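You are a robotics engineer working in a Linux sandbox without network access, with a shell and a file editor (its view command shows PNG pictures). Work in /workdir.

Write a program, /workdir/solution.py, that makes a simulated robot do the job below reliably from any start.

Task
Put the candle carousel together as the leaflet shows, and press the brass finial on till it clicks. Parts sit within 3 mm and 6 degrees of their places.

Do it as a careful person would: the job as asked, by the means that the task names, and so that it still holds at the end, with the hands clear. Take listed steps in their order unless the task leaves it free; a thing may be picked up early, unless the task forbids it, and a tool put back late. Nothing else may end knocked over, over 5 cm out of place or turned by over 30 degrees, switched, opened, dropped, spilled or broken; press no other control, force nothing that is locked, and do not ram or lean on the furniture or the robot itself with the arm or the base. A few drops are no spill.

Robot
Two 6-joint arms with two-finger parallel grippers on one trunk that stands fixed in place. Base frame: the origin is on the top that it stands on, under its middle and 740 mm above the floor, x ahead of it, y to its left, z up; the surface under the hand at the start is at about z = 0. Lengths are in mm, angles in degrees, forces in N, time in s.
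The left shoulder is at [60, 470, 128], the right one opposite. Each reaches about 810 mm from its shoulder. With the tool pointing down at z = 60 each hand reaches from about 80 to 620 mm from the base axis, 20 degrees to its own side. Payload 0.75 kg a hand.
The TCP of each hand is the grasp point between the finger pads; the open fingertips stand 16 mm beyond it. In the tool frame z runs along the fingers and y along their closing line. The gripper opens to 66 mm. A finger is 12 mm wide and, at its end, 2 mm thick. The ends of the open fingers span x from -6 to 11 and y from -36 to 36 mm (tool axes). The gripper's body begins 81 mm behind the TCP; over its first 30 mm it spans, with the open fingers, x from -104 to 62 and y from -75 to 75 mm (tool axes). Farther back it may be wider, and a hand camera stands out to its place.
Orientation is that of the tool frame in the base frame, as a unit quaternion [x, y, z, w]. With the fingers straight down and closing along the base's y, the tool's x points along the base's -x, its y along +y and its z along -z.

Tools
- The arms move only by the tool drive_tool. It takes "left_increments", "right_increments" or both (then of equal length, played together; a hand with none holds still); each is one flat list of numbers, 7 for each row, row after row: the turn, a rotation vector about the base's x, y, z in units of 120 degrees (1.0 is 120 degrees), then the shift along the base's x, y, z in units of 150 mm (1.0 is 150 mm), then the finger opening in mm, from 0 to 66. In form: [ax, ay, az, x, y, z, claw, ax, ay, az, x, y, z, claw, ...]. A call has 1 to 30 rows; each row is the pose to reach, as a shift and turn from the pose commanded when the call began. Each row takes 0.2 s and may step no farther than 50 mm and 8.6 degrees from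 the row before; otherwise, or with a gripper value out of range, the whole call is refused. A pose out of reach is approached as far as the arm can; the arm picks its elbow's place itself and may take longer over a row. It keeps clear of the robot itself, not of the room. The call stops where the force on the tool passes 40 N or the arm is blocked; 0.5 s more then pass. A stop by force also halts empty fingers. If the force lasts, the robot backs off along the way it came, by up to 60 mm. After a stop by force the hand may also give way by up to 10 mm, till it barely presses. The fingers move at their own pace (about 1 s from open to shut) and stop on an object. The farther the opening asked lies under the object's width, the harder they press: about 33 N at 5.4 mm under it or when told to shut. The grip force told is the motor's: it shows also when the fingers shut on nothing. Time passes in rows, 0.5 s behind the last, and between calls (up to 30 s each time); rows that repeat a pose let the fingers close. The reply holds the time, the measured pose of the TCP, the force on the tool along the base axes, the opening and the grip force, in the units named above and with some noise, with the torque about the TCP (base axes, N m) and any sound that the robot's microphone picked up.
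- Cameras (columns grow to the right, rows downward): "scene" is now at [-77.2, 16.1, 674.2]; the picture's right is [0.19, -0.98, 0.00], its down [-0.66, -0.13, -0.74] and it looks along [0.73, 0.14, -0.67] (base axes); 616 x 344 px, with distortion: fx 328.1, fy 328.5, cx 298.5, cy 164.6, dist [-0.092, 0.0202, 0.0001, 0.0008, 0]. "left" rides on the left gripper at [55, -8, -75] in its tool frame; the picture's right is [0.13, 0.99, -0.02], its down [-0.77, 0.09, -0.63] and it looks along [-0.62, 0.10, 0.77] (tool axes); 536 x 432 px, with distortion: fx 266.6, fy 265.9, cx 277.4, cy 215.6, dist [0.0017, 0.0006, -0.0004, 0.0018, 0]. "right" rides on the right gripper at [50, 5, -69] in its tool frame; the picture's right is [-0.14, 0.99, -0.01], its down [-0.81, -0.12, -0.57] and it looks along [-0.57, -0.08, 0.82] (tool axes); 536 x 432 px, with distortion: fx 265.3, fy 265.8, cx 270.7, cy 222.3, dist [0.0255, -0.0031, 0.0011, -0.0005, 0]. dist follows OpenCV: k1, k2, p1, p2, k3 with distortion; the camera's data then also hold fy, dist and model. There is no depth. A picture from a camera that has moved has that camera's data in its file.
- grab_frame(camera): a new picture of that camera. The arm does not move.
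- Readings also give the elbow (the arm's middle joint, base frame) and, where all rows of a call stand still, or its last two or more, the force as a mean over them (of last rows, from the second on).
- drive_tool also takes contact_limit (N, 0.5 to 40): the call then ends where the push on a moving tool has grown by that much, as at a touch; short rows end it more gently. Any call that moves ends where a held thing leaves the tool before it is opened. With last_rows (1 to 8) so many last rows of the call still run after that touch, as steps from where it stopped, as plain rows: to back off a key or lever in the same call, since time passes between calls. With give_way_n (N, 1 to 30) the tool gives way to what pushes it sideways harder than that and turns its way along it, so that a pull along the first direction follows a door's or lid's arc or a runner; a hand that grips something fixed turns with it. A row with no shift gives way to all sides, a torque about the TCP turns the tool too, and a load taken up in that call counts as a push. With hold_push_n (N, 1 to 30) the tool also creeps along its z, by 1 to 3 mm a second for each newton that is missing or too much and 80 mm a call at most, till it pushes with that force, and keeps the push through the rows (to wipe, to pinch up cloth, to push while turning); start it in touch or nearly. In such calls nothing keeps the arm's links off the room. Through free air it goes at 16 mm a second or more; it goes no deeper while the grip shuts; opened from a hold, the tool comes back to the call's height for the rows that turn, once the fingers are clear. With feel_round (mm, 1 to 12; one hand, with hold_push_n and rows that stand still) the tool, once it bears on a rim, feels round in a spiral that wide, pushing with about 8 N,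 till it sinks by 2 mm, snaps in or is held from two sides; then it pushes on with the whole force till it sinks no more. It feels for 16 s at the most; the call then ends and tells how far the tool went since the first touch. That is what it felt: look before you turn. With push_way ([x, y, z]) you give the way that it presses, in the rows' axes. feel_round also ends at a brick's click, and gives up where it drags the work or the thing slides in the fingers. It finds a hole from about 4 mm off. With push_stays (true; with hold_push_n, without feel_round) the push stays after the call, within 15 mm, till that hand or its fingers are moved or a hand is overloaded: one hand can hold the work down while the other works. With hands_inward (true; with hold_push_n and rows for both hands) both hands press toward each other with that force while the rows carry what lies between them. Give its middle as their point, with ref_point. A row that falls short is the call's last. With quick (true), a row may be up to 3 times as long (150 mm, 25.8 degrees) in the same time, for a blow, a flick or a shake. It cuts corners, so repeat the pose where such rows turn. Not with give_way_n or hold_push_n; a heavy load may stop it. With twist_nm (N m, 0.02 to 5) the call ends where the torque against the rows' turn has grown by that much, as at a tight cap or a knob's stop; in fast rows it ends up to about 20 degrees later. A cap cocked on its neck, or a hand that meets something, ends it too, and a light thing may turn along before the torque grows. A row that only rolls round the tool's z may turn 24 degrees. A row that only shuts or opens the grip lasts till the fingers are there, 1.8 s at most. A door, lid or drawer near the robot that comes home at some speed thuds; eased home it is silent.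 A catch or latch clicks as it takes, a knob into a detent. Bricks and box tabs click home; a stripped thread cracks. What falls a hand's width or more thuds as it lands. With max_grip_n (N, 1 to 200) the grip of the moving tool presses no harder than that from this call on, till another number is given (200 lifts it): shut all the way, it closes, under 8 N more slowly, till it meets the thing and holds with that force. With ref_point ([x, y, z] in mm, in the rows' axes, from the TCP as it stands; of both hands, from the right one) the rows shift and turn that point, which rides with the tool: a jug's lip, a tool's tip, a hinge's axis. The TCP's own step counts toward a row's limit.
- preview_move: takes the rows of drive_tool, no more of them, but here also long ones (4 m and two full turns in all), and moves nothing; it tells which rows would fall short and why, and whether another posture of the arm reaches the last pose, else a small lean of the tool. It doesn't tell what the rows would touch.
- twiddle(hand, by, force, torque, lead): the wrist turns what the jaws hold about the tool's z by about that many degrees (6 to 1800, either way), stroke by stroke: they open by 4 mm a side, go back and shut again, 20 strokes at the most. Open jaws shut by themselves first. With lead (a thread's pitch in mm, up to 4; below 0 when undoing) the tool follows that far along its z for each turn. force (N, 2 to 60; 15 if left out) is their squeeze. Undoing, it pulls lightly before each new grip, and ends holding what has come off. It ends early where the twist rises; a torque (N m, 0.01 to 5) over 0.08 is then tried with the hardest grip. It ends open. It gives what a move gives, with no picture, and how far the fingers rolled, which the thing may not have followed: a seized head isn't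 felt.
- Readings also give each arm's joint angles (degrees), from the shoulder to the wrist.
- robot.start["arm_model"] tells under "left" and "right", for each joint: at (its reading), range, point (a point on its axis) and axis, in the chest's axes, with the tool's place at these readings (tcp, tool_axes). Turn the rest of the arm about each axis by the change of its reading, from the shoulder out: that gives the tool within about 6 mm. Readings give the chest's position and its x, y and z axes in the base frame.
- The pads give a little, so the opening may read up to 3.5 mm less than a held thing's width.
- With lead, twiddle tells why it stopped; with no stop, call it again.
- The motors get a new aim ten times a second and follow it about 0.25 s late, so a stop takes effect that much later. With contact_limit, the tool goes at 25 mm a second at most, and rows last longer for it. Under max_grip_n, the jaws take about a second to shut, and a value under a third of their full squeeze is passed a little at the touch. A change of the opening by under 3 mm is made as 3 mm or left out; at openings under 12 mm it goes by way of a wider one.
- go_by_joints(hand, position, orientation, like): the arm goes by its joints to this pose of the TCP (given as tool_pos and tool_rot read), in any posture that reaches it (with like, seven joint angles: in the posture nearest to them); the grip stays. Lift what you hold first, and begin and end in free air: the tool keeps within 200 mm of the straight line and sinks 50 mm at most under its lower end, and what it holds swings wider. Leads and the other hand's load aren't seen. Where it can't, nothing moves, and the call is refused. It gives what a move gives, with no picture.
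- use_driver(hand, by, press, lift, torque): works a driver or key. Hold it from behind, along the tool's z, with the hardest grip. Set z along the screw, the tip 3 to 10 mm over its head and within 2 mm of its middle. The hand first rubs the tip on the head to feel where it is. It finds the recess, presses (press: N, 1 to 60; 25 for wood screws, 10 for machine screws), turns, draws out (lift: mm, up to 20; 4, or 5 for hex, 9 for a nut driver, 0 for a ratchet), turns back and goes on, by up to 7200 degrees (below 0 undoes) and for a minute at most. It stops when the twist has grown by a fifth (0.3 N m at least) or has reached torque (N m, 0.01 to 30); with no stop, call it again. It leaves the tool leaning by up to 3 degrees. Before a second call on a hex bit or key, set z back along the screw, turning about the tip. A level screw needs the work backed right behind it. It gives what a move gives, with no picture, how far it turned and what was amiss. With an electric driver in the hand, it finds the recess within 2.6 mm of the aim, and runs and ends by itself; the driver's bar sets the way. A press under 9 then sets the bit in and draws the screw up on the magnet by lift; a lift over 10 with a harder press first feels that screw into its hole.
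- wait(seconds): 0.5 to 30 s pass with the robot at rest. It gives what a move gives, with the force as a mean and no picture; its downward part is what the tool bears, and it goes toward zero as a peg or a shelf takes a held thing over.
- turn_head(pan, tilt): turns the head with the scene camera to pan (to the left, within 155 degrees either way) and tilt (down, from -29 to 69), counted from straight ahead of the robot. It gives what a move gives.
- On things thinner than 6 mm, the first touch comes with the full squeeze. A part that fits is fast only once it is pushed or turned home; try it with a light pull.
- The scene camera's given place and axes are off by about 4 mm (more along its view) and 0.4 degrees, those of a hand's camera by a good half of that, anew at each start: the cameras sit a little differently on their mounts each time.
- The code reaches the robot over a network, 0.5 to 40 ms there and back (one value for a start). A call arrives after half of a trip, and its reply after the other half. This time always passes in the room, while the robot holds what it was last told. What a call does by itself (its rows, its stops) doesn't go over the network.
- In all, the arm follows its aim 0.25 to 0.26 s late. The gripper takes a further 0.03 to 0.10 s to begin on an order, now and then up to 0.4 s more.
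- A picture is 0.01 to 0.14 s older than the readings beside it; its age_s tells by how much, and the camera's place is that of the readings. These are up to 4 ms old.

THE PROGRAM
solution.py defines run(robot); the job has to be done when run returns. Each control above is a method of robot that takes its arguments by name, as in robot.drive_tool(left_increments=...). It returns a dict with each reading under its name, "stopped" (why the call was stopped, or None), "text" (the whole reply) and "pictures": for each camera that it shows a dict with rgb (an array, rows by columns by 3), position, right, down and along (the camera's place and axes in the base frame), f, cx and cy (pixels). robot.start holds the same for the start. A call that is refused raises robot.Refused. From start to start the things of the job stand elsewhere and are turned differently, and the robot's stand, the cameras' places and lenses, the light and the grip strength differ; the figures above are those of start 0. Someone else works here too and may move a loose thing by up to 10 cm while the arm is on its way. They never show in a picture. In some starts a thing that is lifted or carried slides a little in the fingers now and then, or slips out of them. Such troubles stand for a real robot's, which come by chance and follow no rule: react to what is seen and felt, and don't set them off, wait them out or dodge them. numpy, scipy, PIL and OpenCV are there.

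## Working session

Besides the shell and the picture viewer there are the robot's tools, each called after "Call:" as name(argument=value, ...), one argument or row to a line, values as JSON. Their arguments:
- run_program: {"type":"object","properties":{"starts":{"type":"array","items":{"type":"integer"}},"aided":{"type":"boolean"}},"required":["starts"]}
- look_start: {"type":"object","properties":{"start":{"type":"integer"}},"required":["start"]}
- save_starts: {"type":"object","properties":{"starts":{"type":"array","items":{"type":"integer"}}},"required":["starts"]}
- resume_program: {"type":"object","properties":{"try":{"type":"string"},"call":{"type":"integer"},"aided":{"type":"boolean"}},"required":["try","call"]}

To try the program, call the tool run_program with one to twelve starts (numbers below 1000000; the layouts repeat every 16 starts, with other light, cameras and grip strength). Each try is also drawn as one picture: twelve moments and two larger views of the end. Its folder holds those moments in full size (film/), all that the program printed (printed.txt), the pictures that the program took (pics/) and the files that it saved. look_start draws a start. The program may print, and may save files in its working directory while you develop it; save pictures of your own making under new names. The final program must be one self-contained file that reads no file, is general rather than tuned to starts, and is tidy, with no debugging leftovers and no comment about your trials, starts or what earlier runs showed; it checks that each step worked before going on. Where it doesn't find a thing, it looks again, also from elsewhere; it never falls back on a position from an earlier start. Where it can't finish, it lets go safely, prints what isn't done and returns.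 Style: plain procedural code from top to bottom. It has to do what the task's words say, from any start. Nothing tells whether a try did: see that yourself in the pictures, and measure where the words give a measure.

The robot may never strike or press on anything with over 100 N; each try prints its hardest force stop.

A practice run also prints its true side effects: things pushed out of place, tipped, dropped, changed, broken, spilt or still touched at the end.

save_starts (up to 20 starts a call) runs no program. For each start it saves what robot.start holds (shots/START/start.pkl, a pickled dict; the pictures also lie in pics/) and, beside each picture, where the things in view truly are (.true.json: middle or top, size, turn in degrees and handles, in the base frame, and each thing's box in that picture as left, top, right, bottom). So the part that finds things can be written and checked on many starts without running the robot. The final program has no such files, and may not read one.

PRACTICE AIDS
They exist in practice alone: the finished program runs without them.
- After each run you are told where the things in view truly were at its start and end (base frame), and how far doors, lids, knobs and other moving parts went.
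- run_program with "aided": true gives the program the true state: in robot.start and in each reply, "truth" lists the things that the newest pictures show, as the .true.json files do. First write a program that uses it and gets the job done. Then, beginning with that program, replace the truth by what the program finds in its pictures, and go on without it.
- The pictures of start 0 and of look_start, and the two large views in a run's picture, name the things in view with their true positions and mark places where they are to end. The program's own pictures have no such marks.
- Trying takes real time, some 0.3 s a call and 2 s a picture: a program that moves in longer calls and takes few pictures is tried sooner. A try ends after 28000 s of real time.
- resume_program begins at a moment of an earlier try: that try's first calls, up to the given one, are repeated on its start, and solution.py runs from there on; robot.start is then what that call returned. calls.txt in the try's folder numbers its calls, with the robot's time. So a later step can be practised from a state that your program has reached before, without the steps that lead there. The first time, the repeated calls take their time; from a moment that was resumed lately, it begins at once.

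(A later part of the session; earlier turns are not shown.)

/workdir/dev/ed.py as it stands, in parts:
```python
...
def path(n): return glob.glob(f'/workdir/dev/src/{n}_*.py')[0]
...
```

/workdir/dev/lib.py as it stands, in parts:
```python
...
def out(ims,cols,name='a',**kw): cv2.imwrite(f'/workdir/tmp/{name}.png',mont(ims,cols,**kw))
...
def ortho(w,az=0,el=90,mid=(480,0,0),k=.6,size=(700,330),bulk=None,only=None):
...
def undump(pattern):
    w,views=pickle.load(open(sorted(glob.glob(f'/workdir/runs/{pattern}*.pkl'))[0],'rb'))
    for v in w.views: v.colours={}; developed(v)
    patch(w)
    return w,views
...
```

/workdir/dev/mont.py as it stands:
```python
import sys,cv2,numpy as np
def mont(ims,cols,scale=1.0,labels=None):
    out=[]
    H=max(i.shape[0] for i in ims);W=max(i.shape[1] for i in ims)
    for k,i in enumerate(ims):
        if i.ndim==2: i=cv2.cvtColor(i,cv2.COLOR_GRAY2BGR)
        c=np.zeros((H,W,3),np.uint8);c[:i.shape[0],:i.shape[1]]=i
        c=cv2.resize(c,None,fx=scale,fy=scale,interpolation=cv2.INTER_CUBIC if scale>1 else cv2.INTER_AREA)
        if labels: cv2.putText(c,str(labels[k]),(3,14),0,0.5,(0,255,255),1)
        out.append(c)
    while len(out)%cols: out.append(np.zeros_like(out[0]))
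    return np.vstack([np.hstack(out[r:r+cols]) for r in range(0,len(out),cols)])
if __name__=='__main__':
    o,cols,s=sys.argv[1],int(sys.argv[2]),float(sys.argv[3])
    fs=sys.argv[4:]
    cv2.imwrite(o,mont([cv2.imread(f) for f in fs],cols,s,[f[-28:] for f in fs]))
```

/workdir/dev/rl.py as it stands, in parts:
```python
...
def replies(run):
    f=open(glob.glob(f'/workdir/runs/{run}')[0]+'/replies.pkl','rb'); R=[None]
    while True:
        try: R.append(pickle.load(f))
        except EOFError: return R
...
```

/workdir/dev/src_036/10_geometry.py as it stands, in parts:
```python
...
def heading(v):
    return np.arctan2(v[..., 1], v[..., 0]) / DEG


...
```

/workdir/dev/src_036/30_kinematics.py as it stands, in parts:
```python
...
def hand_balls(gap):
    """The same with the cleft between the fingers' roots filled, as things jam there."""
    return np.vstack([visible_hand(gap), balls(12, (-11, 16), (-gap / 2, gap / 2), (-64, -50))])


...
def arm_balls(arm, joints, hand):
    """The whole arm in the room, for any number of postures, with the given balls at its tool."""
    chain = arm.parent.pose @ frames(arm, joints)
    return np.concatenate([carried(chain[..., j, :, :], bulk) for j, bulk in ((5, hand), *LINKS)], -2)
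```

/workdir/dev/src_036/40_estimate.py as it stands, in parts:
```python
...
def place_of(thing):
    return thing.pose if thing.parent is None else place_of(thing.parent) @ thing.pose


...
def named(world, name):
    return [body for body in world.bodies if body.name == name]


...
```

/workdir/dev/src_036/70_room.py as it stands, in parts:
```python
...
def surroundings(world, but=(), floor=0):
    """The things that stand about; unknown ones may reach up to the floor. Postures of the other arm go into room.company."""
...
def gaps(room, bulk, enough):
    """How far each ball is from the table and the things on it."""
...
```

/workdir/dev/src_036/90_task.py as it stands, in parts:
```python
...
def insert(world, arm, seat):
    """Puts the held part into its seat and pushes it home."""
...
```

```bash
cd /workdir && cat dev/lib.py | head -120; cat dev/replay.py; ls runs/037_start228/pics | head -60 | tr '\n' ' '; cat dev/rl.py
```

```text
# dev: load the program's sources + helpers
import sys,glob,pickle,json,time,os,copy
os.environ.setdefault('OMP_NUM_THREADS','1'); os.environ.setdefault('OPENBLAS_NUM_THREADS','1')
sys.path.insert(0,'/workdir/dev')
for f in sorted(glob.glob('/workdir/dev/src/*.py')): exec(compile(open(f).read(),f,'exec'))
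from mont import mont
np.set_printoptions(precision=2,suppress=True,linewidth=170); cv2.setNumThreads(1)
SC=np.array([0.9702, 1.0955, 1.0056, 1.0739, 1.0433, 1.0585, 1.0462, 1.0195, 0.9737, 1.0246, 0.9927, 1.0282, 1.0179, 0.9927, 1.023, 0.9702])*.9535
def survey_log(s): return pickle.load(open(glob.glob(f'/workdir/runs/00[78]_start{s}/log.pkl')[0],'rb'))
TN={'carousel base':'base','spindle turntable':'spindle','toadstool':'toadstool','little fir tree':'tree','turned pillar':'pillar','little candle':'candle','top cross':'cross','vane hub':'hub','carousel vane':'vane'}
def truth(s):
    out=[]
    for f in glob.glob(f'/workdir/shots/{s}/pics/*.true.json')+glob.glob(f'/workdir/shots/{s+16}/pics/*.true.json'):
        for t in json.load(open(f))['things']:
            t['name']=TN.get(t['name'],t['name'])
            if not any(o['name']==t['name'] and norm(np.array(o['centre'])-t['centre'])<3 for o in out): out.append(t)
    return out
def draw(world,view,things=None,k=1.0,crop=None,size=300,dots=True):
    im=np.ascontiguousarray(view.picture['rgb'][...,::-1]); H,W=im.shape[:2]; mid=np.array([W/2,H/2]); out=(int(W*k),int(H*k))
    if crop is not None:
        Q=apply(inverse(place_of(view)),np.array(crop[0],float)); mid=project(view,Q); k=size/(2*crop[1]*view.picture['f']/max(Q[2],30)); out=(size,size)
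    if view.arm is not None: k=-k
    A=np.array([[k,0,out[0]/2-k*mid[0]],[0,k,out[1]/2-k*mid[1]]]); im=cv2.warpAffine(im,A,out,flags=cv2.INTER_CUBIC)
    im=np.clip(im*(235/max(np.percentile(im,99),60)),0,255).astype(np.uint8)
    for t in (things or [b for b in world.bodies if b.known]) if dots else ():
        uv=project(view,apply(inverse(place_of(view))@place_of(t),t.shape.point[showing(world,view,t)]))
        for p in uv: cv2.circle(im,tuple(((A@np.r_[p,1])*16).round().astype(int).tolist()),10,(255,0,0) if t.name[-4:] in('tray','flet') else (0,255,0),-1,cv2.LINE_AA,4)
    return im
def out(ims,cols,name='a',**kw): cv2.imwrite(f'/workdir/tmp/{name}.png',mont(ims,cols,**kw))
NOTES=[]
def note(*a): NOTES.append(a)
def fmt(a): return ' '.join(f'{x:.2f}' if isinstance(x,(float,np.floating)) else str(x) for x in a)
COL={GREEN:(60,160,60),ORANGE:(0,140,255),RED:(50,50,200),WALNUT:(50,60,90),WHITE:(235,235,235),BRASS:(30,170,200),WOOD:(120,170,210),GREY:(128,128,128)}
def load(s):
    return pickle.load(open(f'/workdir/tmp/world{s}.pkl','rb'))
def ortho(w,az=0,el=90,mid=(480,0,0),k=.6,size=(700,330),bulk=None,only=None):
    im=np.full((size[1],size[0],3),(200,170,150),np.uint8); R=(turn(Z,az)@turn(Y,el))[:3,:3]  # x=view dir
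    P=[];C=[];Rr=[]
    for b in w.bodies:
        if b.known and (only is None or b.name in only):
            p=apply(place_of(b),b.shape.skin); c=np.array([COL[i] for i in b.shape.paint])*(0.75 if 'tray' in b.name else 1)*(0.8+0.2*np.sin(p[:,2:]/6)); P.append(p);C.append(c);Rr.append(np.full(len(p),6 if b.name=='leaflet' else 2.4 if 'tray' in b.name else 1.3))
    if bulk is not None: P.append(bulk[:,:3]);C.append(np.full((len(bulk),3),60)+np.random.default_rng(0).integers(0,50,(len(bulk),1)));Rr.append(bulk[:,3])
    P=(np.vstack(P)-mid)@R;C=np.vstack(C);Rr=np.hstack(Rr)
    for i in np.argsort(-P[:,0]): cv2.circle(im,(int((size[0]/2-k*P[i,1])*16),int((size[1]/2-k*P[i,2])*16)),int(Rr[i]*k*16),C[i].tolist(),-1,cv2.LINE_AA,4)
    return im
def fresh(s):
    """planner test world from the old search results"""
    o=load(s); st=o.robot.start; w=new_world(Record(wait=lambda **k:st,grab_frame=lambda camera:st),0); w.robot=None; correct(w,np.r_[o.size-1,np.zeros(6*SLOTS)]); w.table.pose=o.table.pose; w.table_edges=o.table_edges
    for b,c in zip(*(sorted(x.bodies,key=lambda b:b.name) for x in (w,o))):
        b.pose,b.known=c.pose,c.known
        if b.name=='vane' and b.pose[2,2]<0: b.pose=b.pose@shift(Z*5.7)@turn(X,180)@shift(-Z*5.7)
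    if s in(2,12): w.bodies[1].pose=w.bodies[1].pose@shift(X*65*w.size)
    for b in w.parts:
        if b.name in('pillar','candle') and b.pose[2,2]<.9: b.known=False
    for b in w.parts:
        if not b.known:
            b.pose=inverse(w.table.pose)@seat_pose(free_seats(w,b.name,RACKS)[0]) if b.name in RACKS else shift([560,520,9])@turn(Z,170)@turn(Y,87); b.known=True
    for a in w.arms: a.reading=np.array([0,-35,128,0,72,0.]); a.pose=frames(a,posture(a))[-1]
    return w
def undump(pattern):
    w,views=pickle.load(open(sorted(glob.glob(f'/workdir/runs/{pattern}*.pkl'))[0],'rb'))
    for v in w.views: v.colours={}; developed(v)
    patch(w)
    return w,views
def snapshot(*a): pass
def dump(*a): pass
_SH={}
def moment(pattern):
    """world and views from a replay dump: moment('023_start120/w/1089_held')"""
    f=pattern if pattern.startswith('/') else sorted(glob.glob(f'/workdir/runs/{pattern}*.pkl'))[0]
    w,views=pickle.load(open(f,'rb'))
    if not _SH: _SH.update({k:make() for k,make in SHAPES.items()})
    for k,s in w.shapes.items():
        vars(s).update(vars(_SH[k]))
        if k not in FIXED_SIZE:
            for field in ("point","offsets","centres","radii","corners","skin","middle","radius"): setattr(s,field,getattr(s,field)*w.size)
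    for v in w.views+[a.lens for a in w.arms]: v.picture['rgb']=cv2.imread(v.picture['file'])[...,::-1].copy()
    for v in views: v.colours={}; developed(v)
    patch(w)
    return w,views
def patch(w):
    if not _SH: _SH.update({k:make() for k,make in SHAPES.items()})
    for k,f in w.shapes.items(): assert len(f.paint)==len(_SH[k].paint); f.paint=_SH[k].paint
    vars(w).setdefault('hunches',{}); vars(w).setdefault('inspected',[])
    for t in w.things: vars(t).setdefault('sureness',0); vars(t).setdefault('haunts',[])
def solved(name):
    w,views=pickle.load(open(name if '/' in name else f'/workdir/tmp/solved/{name}.pk','rb'))
    for v in w.views: v.colours={}; developed(v)
    patch(w)
    return w,views
# replay.py RUN [last call]: re-runs the run's own solution.py on its recorded replies; dumps world at fetch/deliver/lead/snapshots into RUN/w/
import os; os.environ['OMP_NUM_THREADS']=os.environ['OPENBLAS_NUM_THREADS']='1'
import sys,pickle,glob,cv2,numpy as np,types
cv2.setNumThreads(1)
d=glob.glob(f'/workdir/runs/{sys.argv[1]}')[0]; last=int(sys.argv[2]) if len(sys.argv)>2 else 99999
f=open(d+'/replies.pkl','rb'); R=[]
while True:
    try: R.append(pickle.load(f))
    except EOFError: break
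os.makedirs(d+'/w',exist_ok=True); os.chdir(d+'/w')
class Refused(Exception): pass
n=0; off=0
P=sorted((p for p in glob.glob(d+'/pics/*.png') if '/000_' not in p),key=lambda p:int(p.split('/')[-1].split('_')[0]))
def call(name):
    def c(**kw):
        global n,off
        if n>=min(last,len(R)): print('done',n); sys.exit()
        nm,k,r=R[n]; n+=1
        if nm!=name: print('DIVERGED',n,nm,name); sys.exit()
        for key in k:
            if not isinstance(k[key],str) and (np.shape(k[key])!=np.shape(kw.get(key)) or not np.allclose(k[key],kw[key],atol=.02)):
                off+=1
                if off<4: print('differs',n,key)
        if isinstance(r,str): raise Refused(r)
        if name=='grab_frame':
            cam=kw['camera']; p=P.pop(0); assert cam in p.split('/')[-1]; r['pictures'][cam].update(rgb=cv2.imread(p)[...,::-1].copy(),file=p)
        return r
    return c
robot=types.SimpleNamespace(start={},Refused=Refused,**{k:call(k) for k in('drive_tool','go_by_joints','grab_frame','wait','turn_head')})
g={'__name__':'sol'}; exec(compile(open(d+'/solution.py').read(),'sol','exec'),g)
def dump(world,tag,views=(),part=None):
    r,world.robot=world.robot,None; rep,world.reply=world.reply,None
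    keep=[(v.light,v.grain,v.colours,v.picture) for v in world.views]; sh={k:dict(vars(s)) for k,s in world.shapes.items()}; lens=[a.lens.picture for a in world.arms]
    slim=lambda p:{k:x for k,x in p.items() if k!='rgb'}
    for v in world.views: v.light=v.grain=v.colours=None; v.picture=slim(v.picture)
    for a in world.arms: a.lens.picture=slim(a.lens.picture)
    for s in world.shapes.values(): vars(s).clear()
    world.subject=part
    pickle.dump((world,list(views)),open(f'{n:04d}_{tag}_{part.name if part else ""}.pkl','wb')); world.robot,world.reply=r,rep
    for v,k in zip(world.views,keep): v.light,v.grain,v.colours,v.picture=k
    for a,p in zip(world.arms,lens): a.lens.picture=p
    for k,s in world.shapes.items(): vars(s).update(sh[k])
g['snapshot']=dump; g['dump']=lambda w,tag,views=():dump(w,tag+'0',views)
cp=g['checkpoint']; g['checkpoint']=lambda w:(cp(w),dump(w,'step'))
g['run'](robot); print('finished',n,'differences',off)
000_left.json 000_left.png 000_right.json 000_right.png 000_scene.json 000_scene.png 002_left.json 002_left.png 003_right.json 003_right.png 008_scene.json 008_scene.png 010_left.json 010_left.png 013_left.json 013_left.png 016_left.json 016_left.png 021_right.json 021_right.png 023_right.json 023_right.png 026_right.json 026_right.png 030_scene.json 030_scene.png 031_scene.json 031_scene.png 033_left.json 033_left.png 038_right.json 038_right.png 040_left.json 040_left.png 043_right.json 043_right.png 045_right.json 045_right.png 047_left.json 047_left.png 050_right.json 050_right.png 052_left.json 052_left.png 054_left.json 054_left.png 058_left.json 058_left.png 060_right.json 060_right.png 066_right.json 066_right.png 068_left.json 068_left.png 072_right.json 072_right.png 074_left.json 074_left.png 079_scene.json 079_scene.png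 import pickle,glob
def replies(run):
    f=open(glob.glob(f'/workdir/runs/{run}')[0]+'/replies.pkl','rb'); R=[None]
    while True:
        try: R.append(pickle.load(f))
        except EOFError: return R
def picfiles(run):
    """call number -> picture file"""
    d=glob.glob(f'/workdir/runs/{run}')[0]; R=replies(run)
    P=sorted((p for p in glob.glob(d+'/pics/*.png') if '/000_' not in p),key=lambda p:int(p.split('/')[-1].split('_')[0]))
    return dict(zip([i for i,e in enumerate(R) if e and e[0]=='grab_frame'],P))
```

```bash
cd /workdir && cat dev/src/30_kinematics.py; grep -n "leaflet" -A6 dev/src/25_parts.py | head -40
```

```text
# ---------------------------------------------------------------- the arms' kinematics

SHOULDERS = {"left": np.array([60.0, 470, 128]), "right": np.array([60.0, -470, 128])}
UPPER_ARM, FOREARM, HAND = np.array([59.55, 0, 300]), 300.0, 199.8
JOINTS = ((0 * Z, Z), (0 * Z, Y), (UPPER_ARM, Y), (FOREARM * Z, Z), (0 * Z, Y), (HAND * Z, Z))
LOWEST, HIGHEST = np.array([-110, -70, 27, -163, -93, -163]), np.array([110, 64, 160, 163, 115, 163])


def frames(arm, joints):
    """The frames behind the six joints; the last one is the tool's. Takes any number of postures."""
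    joints = np.asarray(joints, float)
    T, chain = shift(SHOULDERS[arm.name]), []
    for j, (reach, axis) in enumerate(JOINTS):
        T = T @ shift(reach) @ turn(axis, joints[..., j])
        chain.append(T)
    return np.stack(chain, -3)


def solve(arm, tool, bend=1):
    """Joint angles for tool poses, with the wrist bent to the given side; NaN where out of reach."""
    R = tool[..., :3, :3]
    x, y, z = np.moveaxis(tool[..., :3, 3] - R[..., 2] * HAND - SHOULDERS[arm.name], -1, 0)
    upper, crank = norm(UPPER_ARM), np.arctan2(UPPER_ARM[0], UPPER_ARM[2])
    cosine = (x * x + y * y + z * z - upper ** 2 - FOREARM ** 2) / (2 * upper * FOREARM)
    elbow = np.arccos(np.where(abs(cosine) <= 1, cosine, np.nan))
    lean = np.arctan2(np.hypot(x, y), z) - np.arctan2(FOREARM * np.sin(elbow), upper + FOREARM * cosine)
    joints = np.stack([np.arctan2(y, x), lean - crank, elbow + crank, 0 * x, 0 * x, 0 * x], -1) / DEG
    M = frames(arm, joints)[..., 2, :3, :3].swapaxes(-1, -2) @ R
    joints[..., 3] = np.arctan2(bend * M[..., 1, 2], bend * M[..., 0, 2]) / DEG
    joints[..., 4] = bend * np.arccos(np.clip(M[..., 2, 2], -1, 1)) / DEG
    joints[..., 5] = np.arctan2(bend * M[..., 2, 1], -bend * M[..., 2, 0]) / DEG
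    return joints


def tool_at(arm, joints):
    """Where the tool truly is in the room at these postures."""
    return arm.parent.pose @ frames(arm, joints)[..., -1, :, :] @ arm.hand.pose


def joints_for(arm, tools, bend):
    """The postures that truly bring the tool to these poses in the room."""
    return solve(arm, inverse(arm.parent.pose) @ tools @ inverse(arm.hand.pose), bend)


def levers(arm, joints, point):
    """How a point on the hand shifts and turns with each joint, per radian."""
    chain = frames(arm, joints)
    axes = np.einsum("...jab,jb->...ja", chain[..., :3, :3], [axis for _, axis in JOINTS])
    return np.concatenate([np.cross(axes, point[..., None, :] - chain[..., :3, 3]), axes], -1).swapaxes(-1, -2)


def leeway(joints):
    """How far postures are from the joints' ends and from a straight wrist, in degrees."""
    room = np.minimum(np.minimum(joints - LOWEST, HIGHEST - joints).min(-1), abs(joints[..., 4]) - 12)
    return np.nan_to_num(room, nan=-99)


def pointing(course, tilt, roll=0):
    """Tool orientation: tilted from straight down toward the course, then rolled about the fingers."""
    return turn(Z, course) @ turn(Y, 180 - tilt) @ turn(Z, roll)


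# ---------------------------------------------------------------- the arms' bulk, as balls (x, y, z, radius)

def balls(radius, xs, ys, zs):
    """Balls whose middles fill the given spans."""
    ticks = [np.linspace(a, b, int(np.ceil((b - a) / radius)) + 1) for a, b in (xs, ys, zs)]
    return np.array([(*middle, radius) for middle in product(*ticks)])


def finger_balls():
    """One finger, with its pad's tip at y = 0."""
    layers = []
    for z in (14.3, 12, 9, 5.5, 1, -4, -10, -17, -25, -35, -46, -62):
        low, high, inner, outer = (np.interp(-z, (-15.6, 15, 30, 46, 60), side) for side in (
            (-2, -13.5, -19.5, -26, -21), (9.5, 17, 22, 32, 24), (0, 3.1, 4.6, 6, 6), (2, 17, 24, 28, 28)))
        r = (outer - inner) / 2
        layers.append(balls(r * 1.1, (low + r, high - r), (inner + r * 1.1,) * 2, (z, z)))
    return np.vstack(layers)


FINGER, FINGERTIP = finger_balls(), np.array([(-1.3, 0, 15.6), (8.6, 0, 15.6)])
GRIPPER = np.vstack([balls(13, (-9, 12), (-66, 66), (-89, -89)), balls(12.5, (30, 51), (0, 0), (-84, -84)),
                     balls(20, (-45, -2), (0, 0), (-117, -117)), balls(25, (-94, -72), (-4, 4), (-122, -116)),
                     balls(36, (0, 0), (0, 0), (-170, -150))])
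LINKS = ((1, np.array([(*(UPPER_ARM * share + Y * y), 27) for share in np.linspace(0.3, 1, 8) for y in (-31, 0, 31)])),
         (2, np.vstack([[(0, side * np.interp(z, (45, 200), (33, 5)), z, 28) for z in range(30, 200, 30) for side in (-1, 1)],
                        balls(32, (18, 18), (0, 0), (30, 180)), balls(38, (0, 0), (0, 0), (200, 300))])),
         (3, np.array([(0, y, z, 26) for y in (-29, 29) for z in (-35, 0)])))


def visible_hand(gap):
    """The gripper with its fingers and its cameras, in the tool's frame."""
    finger = FINGER + [0, gap / 2, 0, 0]
    return np.vstack([finger, finger * [1, -1, 1, 1], GRIPPER])


def hand_balls(gap):
    """The same with the cleft between the fingers' roots filled, as things jam there."""
    return np.vstack([visible_hand(gap), balls(12, (-11, 16), (-gap / 2, gap / 2), (-64, -50))])


def carried(T, bulk):
    middles = apply(T, bulk[..., :3])
    return np.concatenate([middles, np.broadcast_to(bulk[..., 3:], (*middles.shape[:-1], 1))], -1)


def arm_balls(arm, joints, hand):
    """The whole arm in the room, for any number of postures, with the given balls at its tool."""
    chain = arm.parent.pose @ frames(arm, joints)
    return np.concatenate([carried(chain[..., j, :, :], bulk) for j, bulk in ((5, hand), *LINKS)], -2)


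79:def leaflet_shape():
80-    return shape(box((-189, 0), (-211, 211), (0, 2), WHITE), box((-3, 0), (-211, 211), (2, 300), WHITE, turn(Y, -30)),
81-                 *(prism([(-182, 2), (-4, 2), (-126, 211)], -1, 1, WHITE, shift(Y * y) @ turn(X, 90))
82-                   for y in (-125, 125)), pitch=10)
83-
84-
85-def fingers_shape():
--
97:SHAPES = {"base": base_shape, "pillar tray": pillar_tray_shape, "vane tray": vane_tray_shape, "leaflet": leaflet_shape,
98-          "spindle": spindle_shape, "toadstool": toadstool_shape, "tree": tree_shape, "pillar": pillar_shape,
99-          "candle": candle_shape, "cross": cross_shape, "hub": hub_shape, "vane": vane_shape, "finial": finial_shape,
100-          "fingers": fingers_shape}
101:FIXED_SIZE = ("leaflet", "fingers")
102:FURNITURE = ("base", "pillar tray", "vane tray", "leaflet")
103-STEPS = (("spindle", 1), ("tree", 1), ("toadstool", 1), ("pillar", 4), ("candle", 4), ("cross", 1), ("hub", 1),
104-         ("vane", 6), ("finial", 1))
105-
106-# The ways in which things can rest; parts are laid down in the first.
107-RESTS = {name: turn(Y, tilts) for name, tilts in (
108-    ("spindle", (0, 107)), ("toadstool", (81, 0, 152)), ("tree", (100, 0)), ("pillar", (90, 0)), ("candle", (90, 0)),
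```

```bash
cd /workdir && cat > tmp/t60.py <<'E'
import sys; sys.path.insert(0,'dev')
from lib import *
import __main__; __main__.Record=Record
from rl import replies,picfiles
R=replies('037_start228')
for n in range(70,76):
    nm,k,r=R[n]
    print(n,nm,r.get('t'),r['right_tool_pos'],r['right_joint angles'],r['right_contact_force'],r['right_elbow'], k.get('like') and np.round(k['like']))
print(R[74][2]['text'][:900])
w,views=undump('037_start228/world_0062')
arm=w.arms[1]
for n in (73,74):
    q=np.delete(R[n][2]['right_joint angles'],2)*arm.signs+arm.offsets
    b=arm_balls(arm,q,hand_balls(66)); room=surroundings(w); g=gaps(room,b,100); i=g.argmin(); print(n,q,g.min(),b[i],i,len(hand_balls(66)))
    ims=[ortho(w,0,90,(350,-200,0),.6,(600,450),b),ortho(w,90,0,(300,0,200),.7,(600,450),b)]
out(ims,2)
print(place_of(named(w,'leaflet')[0])[:3,3], heading(place_of(named(w,'leaflet')[0])[:3,0]))
E
python3 tmp/t60.py
```

```text
Traceback (most recent call last):
  File "/workdir/tmp/t60.py", line 8, in <module>
    print(n,nm,r.get('t'),r['right_tool_pos'],r['right_joint angles'],r['right_contact_force'],r['right_elbow'], k.get('like') and np.round(k['like']))
                          ~^^^^^^^^^^^^^^^^^^
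KeyError: 'right_tool_pos'
```

View /workdir/tmp/a.png

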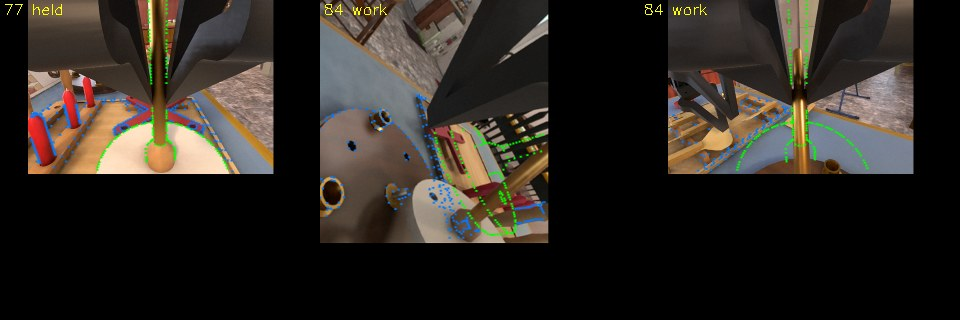

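```bash
cd /workdir && sed -i 's/for n in range(70,76):/for n in (70,72,73,74,75):/' tmp/t60.py && python3 tmp/t60.py
```

```text
Traceback (most recent call last):
  File "/workdir/tmp/t60.py", line 8, in <module>
    print(n,nm,r.get('t'),r['right_tool_pos'],r['right_joint angles'],r['right_contact_force'],r['right_elbow'], k.get('like') and np.round(k['like']))
                          ~^^^^^^^^^^^^^^^^^^
KeyError: 'right_tool_pos'
```

View /workdir/tmp/a.png

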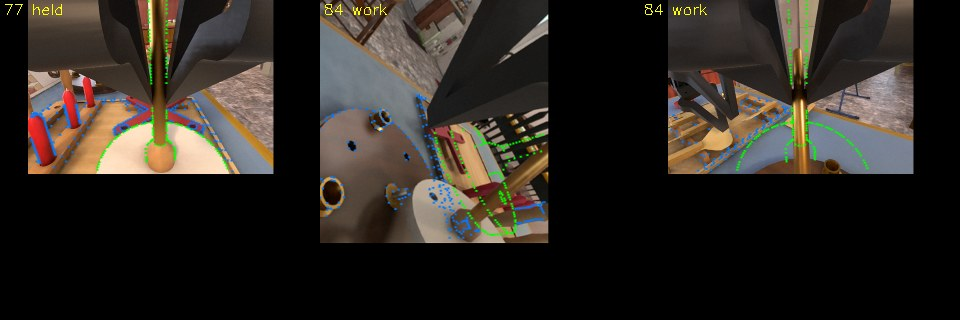

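```bash
cd /workdir && python3 - <<'E'
import sys; sys.path.insert(0,'dev')
from rl import replies
R=replies('037_start228')
for n in range(69,78):
    nm,k,r=R[n]; print(n,nm,list(r)[:4] if not isinstance(r,str) else r[:100])
E
```

```text
69 go_by_joints ['stopped', 'text', 't', 'left_tool_pos']
70 grab_frame ['stopped', 'text', 'taken', 'pictures']
71 go_by_joints ['stopped', 'text', 't', 'left_tool_pos']
72 grab_frame ['stopped', 'text', 'taken', 'pictures']
73 go_by_joints ['stopped', 'text', 't', 'left_tool_pos']
74 go_by_joints ['stopped', 'text', 't', 'left_tool_pos']
75 go_by_joints ['stopped', 'text', 't', 'left_tool_pos']
76 wait ['stopped', 'text', 't', 'left_tool_pos']
77 grab_frame ['stopped', 'text', 'taken', 'pictures']
```

```bash
cd /workdir && sed -i 's/for n in (70,72,73,74,75):/for n in (71,73,74,75,76):/; s/R\[74\]\[2\]/R[75][2]/; s/for n in (73,74):/for n in (74,75):/' tmp/t60.py && python3 tmp/t60.py
```

```text
71 go_by_joints 113.8 [281.2, -498.8, 186.8] [-24.4, -33.1, 0.0, 130.5, 19.8, 74.4, -50.8] [-1.9, 2.4, -3.2] [-44.1, -422.9, 412.1] [-25. -33.   0. 130.  20.  75. -51.]
73 go_by_joints 116.9 [222.9, -439.6, 232.5] [29.9, -51.2, 0.0, 130.9, -16.1, 83.1, 27.6] [3.5, 0.9, 2.2] [-110.1, -567.9, 362.9] [ 30. -52.   0. 131. -16.  83.  28.]
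74 go_by_joints 118.4 [196.3, -325.0, 241.6] [70.7, -22.8, 0.0, 115.2, -24.6, 104.2, 30.1] [0.0, -5.4, -1.8] [40.1, -528.1, 427.9] [ 71. -22.   0. 114. -25. 105.  30.]
75 go_by_joints 119.6 [207.1, -320.9, 245.7] [72.9, -20.6, 0.0, 114.8, -30.1, 105.0, 31.4] [0.0, -0.7, -1.4] [45.1, -518.1, 430.1] [ 77.  -2.   0. 119. -56. 105.  50.]
76 wait 121.1 [207.1, -321.0, 245.7] [72.9, -20.6, 0.0, 114.8, -30.1, 105.0, 31.4] [-0.6, 0.4, -0.4] [45.1, -518.1, 430.1] None
t: 119.6
left_tool_pos: [321.3, 471.5, 283.6]
left_tool_rot: [0.027, 0.988, 0.004, 0.152]
left_contact_force: [1.1, 0.4, 1.4]
left_ft_torque: [-0.02, 0.14, 0.0]
left_finger_gap: 66.0
left_gripper_force: 0.1
left_joint angles: [-0.3, -29.1, 0.0, 108.6, 0.1, 83.1, -3.5]
left_elbow: [-34.1, 468.9, 419.0]
right_tool_pos: [207.1, -320.9, 245.7]
right_tool_rot: [-0.315, 0.899, -0.286, 0.107]
right_contact_force: [0.0, -0.7, -1.4]
right_ft_torque: [-0.11, -0.02, -0.07]
right_finger_gap: 66.0
right_gripper_force: 0.1
right_joint angles: [72.9, -20.6, 0.0, 114.8, -30.1, 105.0, 31.4]
right_elbow: [45.1, -518.1, 430.1]
chest position: [0.2, -0.0, 128.0]
chest axes: [[1.0, 0.0, 0.0], [0.0, 1.0, 0.0], [0.0, 0.0, 1.0]]
head pan, tilt: [1.9, 50.1]
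stops so far: 1, the hardest at 50 N
stopped (right hand): the force on the tool passed its limit at 50 N (the readings are from after the stop); the command
74 [ 69.46 -22.91 115.19 -20.95 106.56  28.47] 100.0 [ 180.54 -317.21  211.      1.38] 0 255
75 [ 71.66 -20.71 114.79 -26.45 107.36  29.77] 100.0 [ 194.09 -316.74  211.65    1.38] 0 255
[ 518.92 -460.78   -3.18] -2.6427600522791748
```

```bash
cd /workdir && grep -h "leaflet" runs/037_start228/log.txt | cut -c1-150 | head; echo; for d in runs/03[0-7]_start*; do grep -h "find leaflet" $d/log.txt 2>/dev/null | head -2 | sed "s|^|$(basename $d) |" | tr -s ' '; done | cut -c1-110; cat dev/src/60_search.py
```

```text
#7 find leaflet [ 450. -468.   87.] 1.00 0.44 303 0.80
#82 find leaflet [224. -82.  87.] 1.00 0.87 351 1.37

030_start148 #7 find leaflet [218. -63. 86.] 1.00 0.89 350 1.95
030_start149 #7 find leaflet [184. -74. 86.] 1.00 0.80 383 1.79
030_start150 #7 find leaflet [215. -43. 85.] 1.00 0.89 389 1.98
030_start151 #7 find leaflet [183. 88. 86.] 1.00 0.84 350 1.86
030_start155 #7 find leaflet [211. 78. 85.] 1.00 0.89 388 1.97
030_start157 #7 find leaflet [243. -0. 88.] 1.00 0.87 351 1.87
030_start160 #7 find leaflet [209. 26. 84.] 1.00 0.91 391 2.02
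030_start172 #7 find leaflet [223. -3. 85.] 1.00 0.87 351 1.91
031_start163 #7 find leaflet [186. -37. 87.] 1.00 0.81 387 1.79
031_start164 #7 find leaflet [204. -61. 86.] 1.00 0.80 392 1.78
031_start165 #7 find leaflet [186. -77. 86.] 1.00 0.82 386 1.83
031_start168 #7 find leaflet [196. -44. 86.] 1.00 0.86 391 1.91
031_start170 #7 find leaflet [257. -79. 85.] 1.00 0.84 345 1.85
031_start171 #7 find leaflet [205. 68. 87.] 1.00 0.91 390 2.02
031_start176 #7 find leaflet [212. 20. 85.] 1.00 0.87 391 1.93
031_start188 #7 find leaflet [220. -7. 85.] 1.00 0.84 338 1.78
033_start161 #7 find leaflet [201. 38. 87.] 1.00 0.92 385 2.06
033_start162 #7 find leaflet [236. -31. 85.] 1.00 0.87 351 1.94
033_start166 #7 find leaflet [209. -48. 86.] 1.00 0.92 387 2.04
033_start167 #7 find leaflet [174. 81. 86.] 1.00 0.82 366 1.85
033_start169 #7 find leaflet [170. 58. 85.] 1.00 0.82 383 1.83
033_start173 #7 find leaflet [238. 7. 84.] 1.00 0.88 351 1.94
033_start174 #7 find leaflet [212. -2. 85.] 1.00 0.91 393 2.02
033_start175 #7 find leaflet [197. 8. 87.] 1.00 0.79 383 1.77
033_start175 #26 find leaflet [199. 5. 85.] 1.00 0.91 385 2.01
035_start180 #7 find leaflet [217. -34. 87.] 1.00 0.84 351 1.93
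035_start183 #7 find leaflet [174. 83. 85.] 1.00 0.79 369 1.76
035_start185 #7 find leaflet [169. 57. 85.] 1.00 0.80 385 1.71
035_start186 #7 find leaflet [248. -81. 90.] 1.00 0.86 331 1.90
035_start187 #7 find leaflet [203. 64. 87.] 1.00 0.92 390 1.99
035_start196 #7 find leaflet [209. -63. 86.] 1.00 0.88 350 1.92
035_start199 #7 find leaflet [181. 83. 86.] 1.00 0.78 384 1.75
035_start215 #7 find leaflet [175. 85. 88.] 1.00 0.82 383 1.84
036_start189 #7 find leaflet [243. 8. 84.] 1.00 0.89 351 1.97
036_start190 #7 find leaflet [215. -5. 85.] 1.00 0.88 374 1.94
036_start191 #7 find leaflet [198. -24. 86.] 1.00 0.90 389 2.02
036_start192 #7 find leaflet [209. 26. 86.] 1.00 0.92 390 2.02
036_start204 #7 find leaflet [224. -5. 85.] 1.00 0.88 351 1.93
036_start212 #7 find leaflet [216. -63. 86.] 1.00 0.87 351 1.91
036_start215 #7 find leaflet [175. 86. 88.] 1.00 0.81 383 1.82
036_start231 #7 find leaflet [182. 85. 86.] 1.00 0.81 384 1.82
037_start201 #7 find leaflet [169. 53. 85.] 1.00 0.81 384 1.78
037_start205 #7 find leaflet [236. -1. 88.] 1.00 0.87 351 1.89
037_start206 #7 find leaflet [213. -4. 85.] 1.00 0.89 391 1.99
037_start207 #7 find leaflet [194. 32. 87.] 1.00 0.82 389 1.77
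037_start208 #7 find leaflet [211. 27. 86.] 1.00 0.91 392 2.03
037_start220 #7 find leaflet [226. -10. 85.] 1.00 0.85 351 1.89
037_start228 #7 find leaflet [ 450. -468. 87.] 1.00 0.44 303 0.80
037_start228 #82 find leaflet [224. -82. 87.] 1.00 0.87 351 1.37
037_start247 #7 find leaflet [172. 93. 87.] 1.00 0.79 383 1.77
# ---------------------------------------------------------------- searching pictures for things

# For each colour: log(red / green), log(green / blue) and log(brightness), then how far each of them varies.
PALETTE = np.array([(-0.5, 0.3, 4.7, 0.24, 0.2, 0.55), (0.63, 0.52, 5.3, 0.2, 0.32, 0.4), (0.92, 0.08, 4.95, 0.33, 0.3, 0.5),
                    (1.1, 0.28, 5, 0.35, 0.45, 0.5), (0.27, 0.18, 4.45, 0.15, 0.16, 0.4), (0.05, 0.1, 5.4, 0.11, 0.13, 0.45),
                    (0.27, 0.77, 4.8, 0.16, 0.27, 0.6), (0.24, 0.41, 5.12, 0.13, 0.2, 0.5), (0, 0, 5, 0.2, 0.2, 0.6)], np.float32)
# How well each thing's shape usually fits its edges in a picture.
CLARITY = {**dict.fromkeys(SHAPES, 0.72), **dict.fromkeys(FURNITURE, 0.45),
           "pillar": 0.52, "tree": 0.54, "finial": 0.57, "candle": 0.66}
BENCH = np.array([[150, -640], [820, 640]])
ASPECTS = unit([d for d in product(range(-2, 3), repeat=3) if max(map(abs, d)) == 2] + np.array([0.03, 0.02, 0.01]))


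def likeness(view, colour):
    """How well each pixel matches a colour."""
    if colour not in view.colours:
        red, green, blue = np.log(blur(np.asarray(view.picture["rgb"], np.float32), 1) + 8).transpose(2, 0, 1)
        tint = np.dstack([red - green, green - blue, np.maximum(red, green)])
        view.colours[colour] = np.exp(-0.5 * (((tint - PALETTE[colour, :3]) / PALETTE[colour, 3:]) ** 2).sum(2))
    return view.colours[colour]


def aspects(form):
    """For each side from which a shape may be seen: some edge samples and some points of its surface."""
    if form.aspects is None:
        edges, spots, skin = [], [], some(np.arange(len(form.skin)), 150)
        for eye in form.middle + ASPECTS * (250 + 2 * form.radius):
            picks, rim = outline(form, eye)
            weight = np.cumsum(norm(form.along[picks], axis=1) * (1 + rim[picks]))
            picks = picks[np.searchsorted(weight, np.linspace(0, weight[-1], 100, endpoint=False))]
            lifted = form.point[picks] + 0.15 * (form.first[picks] + form.second[picks])
            edges.append(some(picks[~hidden(form, eye, lifted)], 40))
            spots.append(some(skin[~hidden(form, eye, form.skin[skin], -0.3)], 16))
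        form.aspects = np.array(edges), np.array(spots)
    return form.aspects


def find_table_edges(world, view):
    """The table's far edge and its two ends, as frames whose x axis points off the table."""
    M, middle = inverse(place_of(view)) @ place_of(world.table), middle_of(named(world, "base")[0]) * [1, 1, 0]
    for side, span in ((0, (-520, 520)), (90, (-150, 300)), (-90, (-300, 150))):
        lines = (shift(middle) @ turn(Z, side + np.arange(-8, 8, 0.4))[:, None]
                 @ shift(np.outer(np.arange(*((380, 800) if side else (150, 450)), 3), X))).reshape(-1, 4, 4)
        score = 0
        for x in (-8, 8):
            pixels = project(view, apply(M @ lines, X * x + np.outer(np.linspace(*span, 50), Y)))
            score += (read_at(grain(view, 1.5), pixels) * doubled(np.gradient(pixels, axis=1))).sum((1, 2))
        world.table_edges.append(lines[score.argmax()])


def room_on_table(world, points):
    """How far points are from the table's edges."""
    return np.min([points[..., 0] - BENCH[0, 0]] + [-apply(inverse(edge), points)[..., 0] for edge in world.table_edges], 0)


def clear_of(view, bulk):
    """A mask of the pixels that the balls leave uncovered."""
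    mask, bulk = np.ones(view.picture["rgb"].shape[:2], np.float32), bulk[bulk[:, 2] > bulk[:, 3] + 8]
    for pixel, radius in zip(project(view, bulk[:, :3]).round(), view.picture["f"] * bulk[:, 3] / bulk[:, 2]):
        cv2.circle(mask, (int(pixel[0]), int(pixel[1])), int(radius + 0.7), 0, -1)
    return mask


def unexplained(world, view, but=()):
    """What is left of a view without the robot, the known parts and the known edges."""
    back = inverse(place_of(view))
    free = clear_of(view, np.vstack([view.robot] + [carried(back @ place_of(part), np.insert(part.shape.skin, 3, 1.7, 1))
                                                    for part in world.parts if part.known and part not in but]))
    novel = cv2.erode(free, np.ones((3, 3)))
    for body in world.bodies:
        if body.known and body.name in FURNITURE:
            pixels, tangents, _ = imaged(view, body.shape, back @ place_of(body), showing(world, view, body, 2000))
            ends = (pixels[:, None] + unit(tangents)[:, None] * [[-2], [2]]) * 16
            cv2.polylines(novel, list(ends.round().astype(np.int32)), False, 0.2, 3, cv2.LINE_8, 4)
    border = np.zeros_like(grain(view, 0))
    for edge in world.table_edges:
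        band = apply(back @ place_of(world.table) @ edge @ shift(np.outer(range(-700, 700, 50), Y)),
                     np.array([(-24, 0, 0), (24, 0, 0), (24, 50, 0), (-24, 50, 0)]))
        for piece in project(view, band[band[..., 2].min(1) > 40]):
            cv2.fillConvexPoly(border, piece.round().astype(np.int32), doubled(piece[2] - piece[1]).tolist())
    novel *= (border * grain(view, 0)).sum(2) <= 0.8 * norm(grain(view, 0), axis=2)
    return Record(view=view, back=back, open=clear_of(view, view.robot), free=free, grain={0: grain(view, 0) * novel[..., None]})


def resemblance(form, poses, leftovers, sigma):
    """How much the views look as if the shape stood at each of the poses."""
    edges, spots = aspects(form)
    total, weights = np.zeros(len(poses)), np.zeros(len(poses))
    for left in leftovers:
        M = left.back @ poses
        middles = apply(M, form.middle)
        seen = np.nonzero(in_picture(left.view, project(left.view, middles)))[0]
        if len(seen):
            M, middles = M[seen], middles[seen]
            side = (np.einsum("ni,nij->nj", middles, M[:, :3, :3]) @ ASPECTS.T).argmin(1)
            pixels, onward, inside = (project(left.view, apply(M, points).astype(np.float32)) for points in (
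                form.point[edges][side], (form.point + form.along)[edges][side], form.skin[spots][side]))
            edged = (read_at(grain(left, sigma), pixels) * doubled(onward - pixels)).sum(2)
            edged = np.tanh(2 * edged).reshape(len(seen), 8, -1).mean(2)
            painted = sum(read_at(likeness(left.view, colour), inside) * (form.paint[spots][side] == colour)
                          for colour in set(form.paint))
            painted = (painted * read_at(left.free, inside)).mean(1)
            weight = np.minimum(1, form.radius * 12 / norm(middles, axis=1))
            total[seen] += weight * (edged.mean(1) - 0.3 * edged.std(1) + 0.1) * (painted + 0.05)
            weights[seen] += weight * read_at(left.open, inside).mean(1) ** 2
    return total / (weights + 0.5)


def hollowness(form, poses, leftovers):
    """How much darker the views are inside the shape's upper holes than round them, for each of the poses."""
    rims, total = (form.kind == HOLE) & (form.first[:, 2] > 0), 0
    for left in leftovers:
        inner, outer = (project(left.view, apply(left.back @ poses, form.point[rims] + form.outward[rims] * mm)) for mm in (-2, 2))
        inside, around = (read_at(left.view.light, pixels)[..., 0] + 0.004 for pixels in (inner, outer))
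        total += (np.tanh(3 * (around - inside) / (around + inside)) * read_at(left.open, inner)).mean(1)
    return total / len(leftovers)


def relief(world):
    """The height of the trays and the base over the table, on a 4 mm grid."""
    heights = np.zeros(np.ptp(BENCH, axis=0)[::-1] // 4 + 1, np.float32)
    for body in world.bodies:
        if body.known and body.name in ("base", "pillar tray", "vane tray"):
            points = apply(inverse(place_of(world.table)) @ place_of(body), body.shape.skin)
            cells = (np.clip(points[:, :2], *BENCH) - BENCH[0]) // 4
            np.maximum.at(heights, tuple(cells.T[::-1].astype(int)), points[:, 2])
    return heights


def guesses(world, name, leftovers):
    """Poses worth a closer look: in the part's seats, and at rest wherever there is something of its colour."""
    form, random, table = world.shapes[name], world.random, place_of(world.table)
    turns = RESTS[name] @ shift(-form.skin[form.paint == form.paint.min()].mean(0))
    lying = random.integers(len(turns), size=(300, 300))
    spots, heights = np.dstack(np.meshgrid(*np.linspace(*BENCH, 300).T)), relief(world) * (name not in FURNITURE)
    levels = read_at(heights, (spots - BENCH[0]) / 4) - apply(turns, form.corners)[..., 2].min(1)[lying]
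    total, weights = 0, 0.5
    for left in leftovers:
        pixels = project(left.view, apply(left.back @ table, np.dstack([spots, levels])).astype(np.float32))
        busy = 0.05 + blur(norm(left.grain[0], axis=2), 4) if name not in FURNITURE else 1
        total += read_at(blur(likeness(left.view, form.paint.min()) * left.free, 2) * busy, pixels)
        weights += read_at(left.free, pixels)
    odds = (total / weights).astype(float) ** 3 + 1e-12
    odds = (odds / (blur(odds, 8) + odds.mean() / 20) ** (0 if name in FURNITURE else 0.7)).ravel()  # lone patches get their share
    odds *= spots[..., 1].ravel() * {"vane tray": 1, "pillar tray": -1}.get(name, 0) >= 0
    odds *= room_on_table(world, np.dstack([spots, levels])).ravel() > -20
    picks = random.choice(len(odds), 8000, p=odds / odds.sum())
    yaws = random.uniform(-1, 1, len(picks)) * (45 if name in FURNITURE else 180)
    leans = random.normal(size=(len(picks), 6)) * errors(0, 30) * random.random((len(picks), 1)) ** 2
    poses = (shift(np.insert(spots.reshape(-1, 2)[picks], 2, 0, 1)) @ turn(Z, yaws)
             @ twist(leans * (name not in FURNITURE)) @ turns[lying.ravel()[picks]])
    points = apply(poses, np.vstack([some(form.corners, 60), some(form.skin, 20)]))
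    poses[:, 2, 3] += (read_at(heights, (points[..., :2] - BENCH[0]) / 4 - 0.5) - points[..., 2]).max(1)
    seated = [place_of(seat.carrier) @ seat.pose @ turn(Z, range(0, 360, 6))
              for seat in seats(world, name, RACKS) + seats(world, name, HOMES)]
    return np.vstack([table @ poses, *seated])


def best_guesses(world, name, views, count):
    """The most promising poses for a kind of thing, each improved by trial and error, the best first."""
    form = world.shapes[name]
    leftovers = [unexplained(world, view) for view in views]
    poses = guesses(world, name, leftovers)
    scores, middles, kept = resemblance(form, poses, leftovers, 3), apply(poses, form.middle), []
    for _ in range(count):
        kept.append(scores.argmax())
        scores[norm(middles - middles[kept[-1]], axis=1) < form.radius / 2] *= 0.85
        scores[kept[-1]] = -1
    poses = poses[kept] @ shift(form.middle)
    free = np.array([2, 2, 0, 0, 0, 0.7] if name in FURNITURE else [0.8, 0.8, 0.4, 1.2, 1.2, 1.5])
    for sigma, step in ((3, 12), (3, 8), (3, 6), (3, 4), (1.5, 4), (1.5, 2), (1.5, 2), (1.5, 1), (0, 1), (0, 0.5)):
        moves = world.random.normal(size=(30, count, 6)) * free * errors(step, step) * np.linspace(0, 1.3, 30)[:, None, None]
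        tries = shift(poses[:, :3, 3]) @ twist(moves) @ shift(-poses[:, :3, 3]) @ poses
        scores = resemblance(form, tries.reshape(-1, 4, 4) @ shift(-form.middle), leftovers, sigma).reshape(30, count)
        poses, scores = tries[scores.argmax(0), np.arange(count)], scores.max(0)
    order = np.argsort(-scores)
    return poses[order] @ shift(-form.middle), scores[order]


def overlaps(world, thing):
    """Whether a part would sit inside something else, or lie sunk into what is under it."""
    points = apply(place_of(thing), some(thing.shape.skin, 60))
    depths = [outside(other.shape, apply(inverse(place_of(other)), points)) + (3 if other.name in FURNITURE else -3)
              for other in world.bodies if other.known and other is not thing
              and norm(middle_of(other) - middle_of(thing)) < other.shape.radius + thing.shape.radius]
    if abs(place_of(thing)[2, 2]) < 0.7:
        points = apply(inverse(place_of(world.table)), points)[None]
        depths.append(points[..., 2] + 3 - read_at(cv2.erode(relief(world), None), (points[..., :2] - BENCH[0]) / 4 - 0.5))
    return thing.name not in FURNITURE and any(np.mean(depth < 0) > 0.25 for depth in depths)


def best_views(world, thing, views):
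    return sorted(views, key=lambda view: -len(showing(world, view, thing)))[:4]


def turned_over(form):
    """Most parts look much the same this way up."""
    return shift(Z * 2 * np.median(form.skin[:, 2])) @ turn(X, 180)


def turn_over(world, part):
    """Takes a part to lie the other way up, in the same place."""
    part.pose = part.pose @ turned_over(part.shape)
    F = adjoint(turned_over(part.shape))
    world.spread[part.slot] = F @ world.spread[part.slot]
    world.spread[:, part.slot] = world.spread[:, part.slot] @ F.T


def fit_either_way(world, thing, views):
    """Only its peg tells which way up a vane is, and only its ends a lying candle; what shows of them is added up over time."""
    if thing.seat or not (thing.name == "vane" or thing.name == "candle" and place_of(thing)[2, 2] < 0.7):
        return fit(world, thing, views)
    matches, sureness = [], min(thing.sureness, 8)
    for sign in (1, -1):
        matches.append(fit(world, thing, views))
        telling = outside(thing.shape, apply(turned_over(thing.shape), matches[-1].points)) > 1.5
        sureness += sign * (matches[-1].hits[telling] - 0.3).sum()
        turn_over(world, thing)
    if thing.known: note("twin", thing.name, thing.sureness, sureness)  # DEV
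    thing.sureness = abs(sureness)
    if sureness < 0:
        turn_over(world, thing)
    return matches[int(sureness < 0)]


def try_at(world, thing, pose, views):
    """Fits a thing of unknown place near a pose, in the views that show most of it."""
    put(world, thing, world.table, inverse(place_of(world.table)) @ pose)
    loosen(world, thing, *(((12, 12, 0), (0, 0, 2)) if thing.name in FURNITURE else (3, 6)))
    thing.sureness = 0
    return NO_MATCH if overlaps(world, thing) else fit_either_way(world, thing, best_views(world, thing, views))


def lookalikes(thing, pose, rank):
    """A guessed pose, and those that it is easily mistaken for."""
    if thing.name == "base":
        return pose @ turn(Z, range(0, 90, 5 if rank < 2 else 90))
    return [pose, pose @ turned_over(thing.shape)] if pose[2, 2] < 0.7 and thing.name not in ("vane", "candle") else [pose]


def find(world, name, views, least):
    """Searches the views for the things of that name whose places aren't known; they must fit to that share of what is usual.

    If one stays missing, the places that came nearest are kept as hunches, those not yet inspected first."""
    missing, form, finds = [body for body in named(world, name) if not body.known], world.shapes[name], []
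    if missing:
        poses, scores = best_guesses(world, name, views, 16 + 3 * len(missing))
        for rank in np.nonzero(scores > max(0.06, scores[0] / 2))[0]:
            for pose in lookalikes(missing[0], poses[rank], rank):
                match = try_at(world, missing[0], pose, views)
                merit = match.quality * match.count / (match.count + 10) / CLARITY[name] + min(scores[rank], 0.3) / 2 - 0.1
                finds.append(Record(pose=pose, quality=match.quality, merit=merit * min(1, scores[rank] / 0.11)))
    hunches = []
    for found in sorted(finds, key=lambda found: -found.merit - 0.04 * found.pose[2, 2]):
        place = apply(found.pose, form.middle)
        if missing and found.merit > least:
            match = try_at(world, missing[0], found.pose, views)
            if match.quality > 0.9 * found.quality:
                note("find", name, middle_of(missing[0]).round(), found.pose[2, 2], match.quality, match.count, found.merit)  # DEV
                adopt(world, match)
                if not overlaps(world, missing[0]):
                    missing.pop(0).known = True
        if found.merit > least / 2 and all(norm(place - hunch) > 50 for hunch in hunches):
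            hunches.append(place)
    hunches.sort(key=lambda hunch: sum(norm(hunch - place) < 30 for place in world.inspected))
    world.hunches[name] = hunches[:2 * len(missing)]
    return not missing
```

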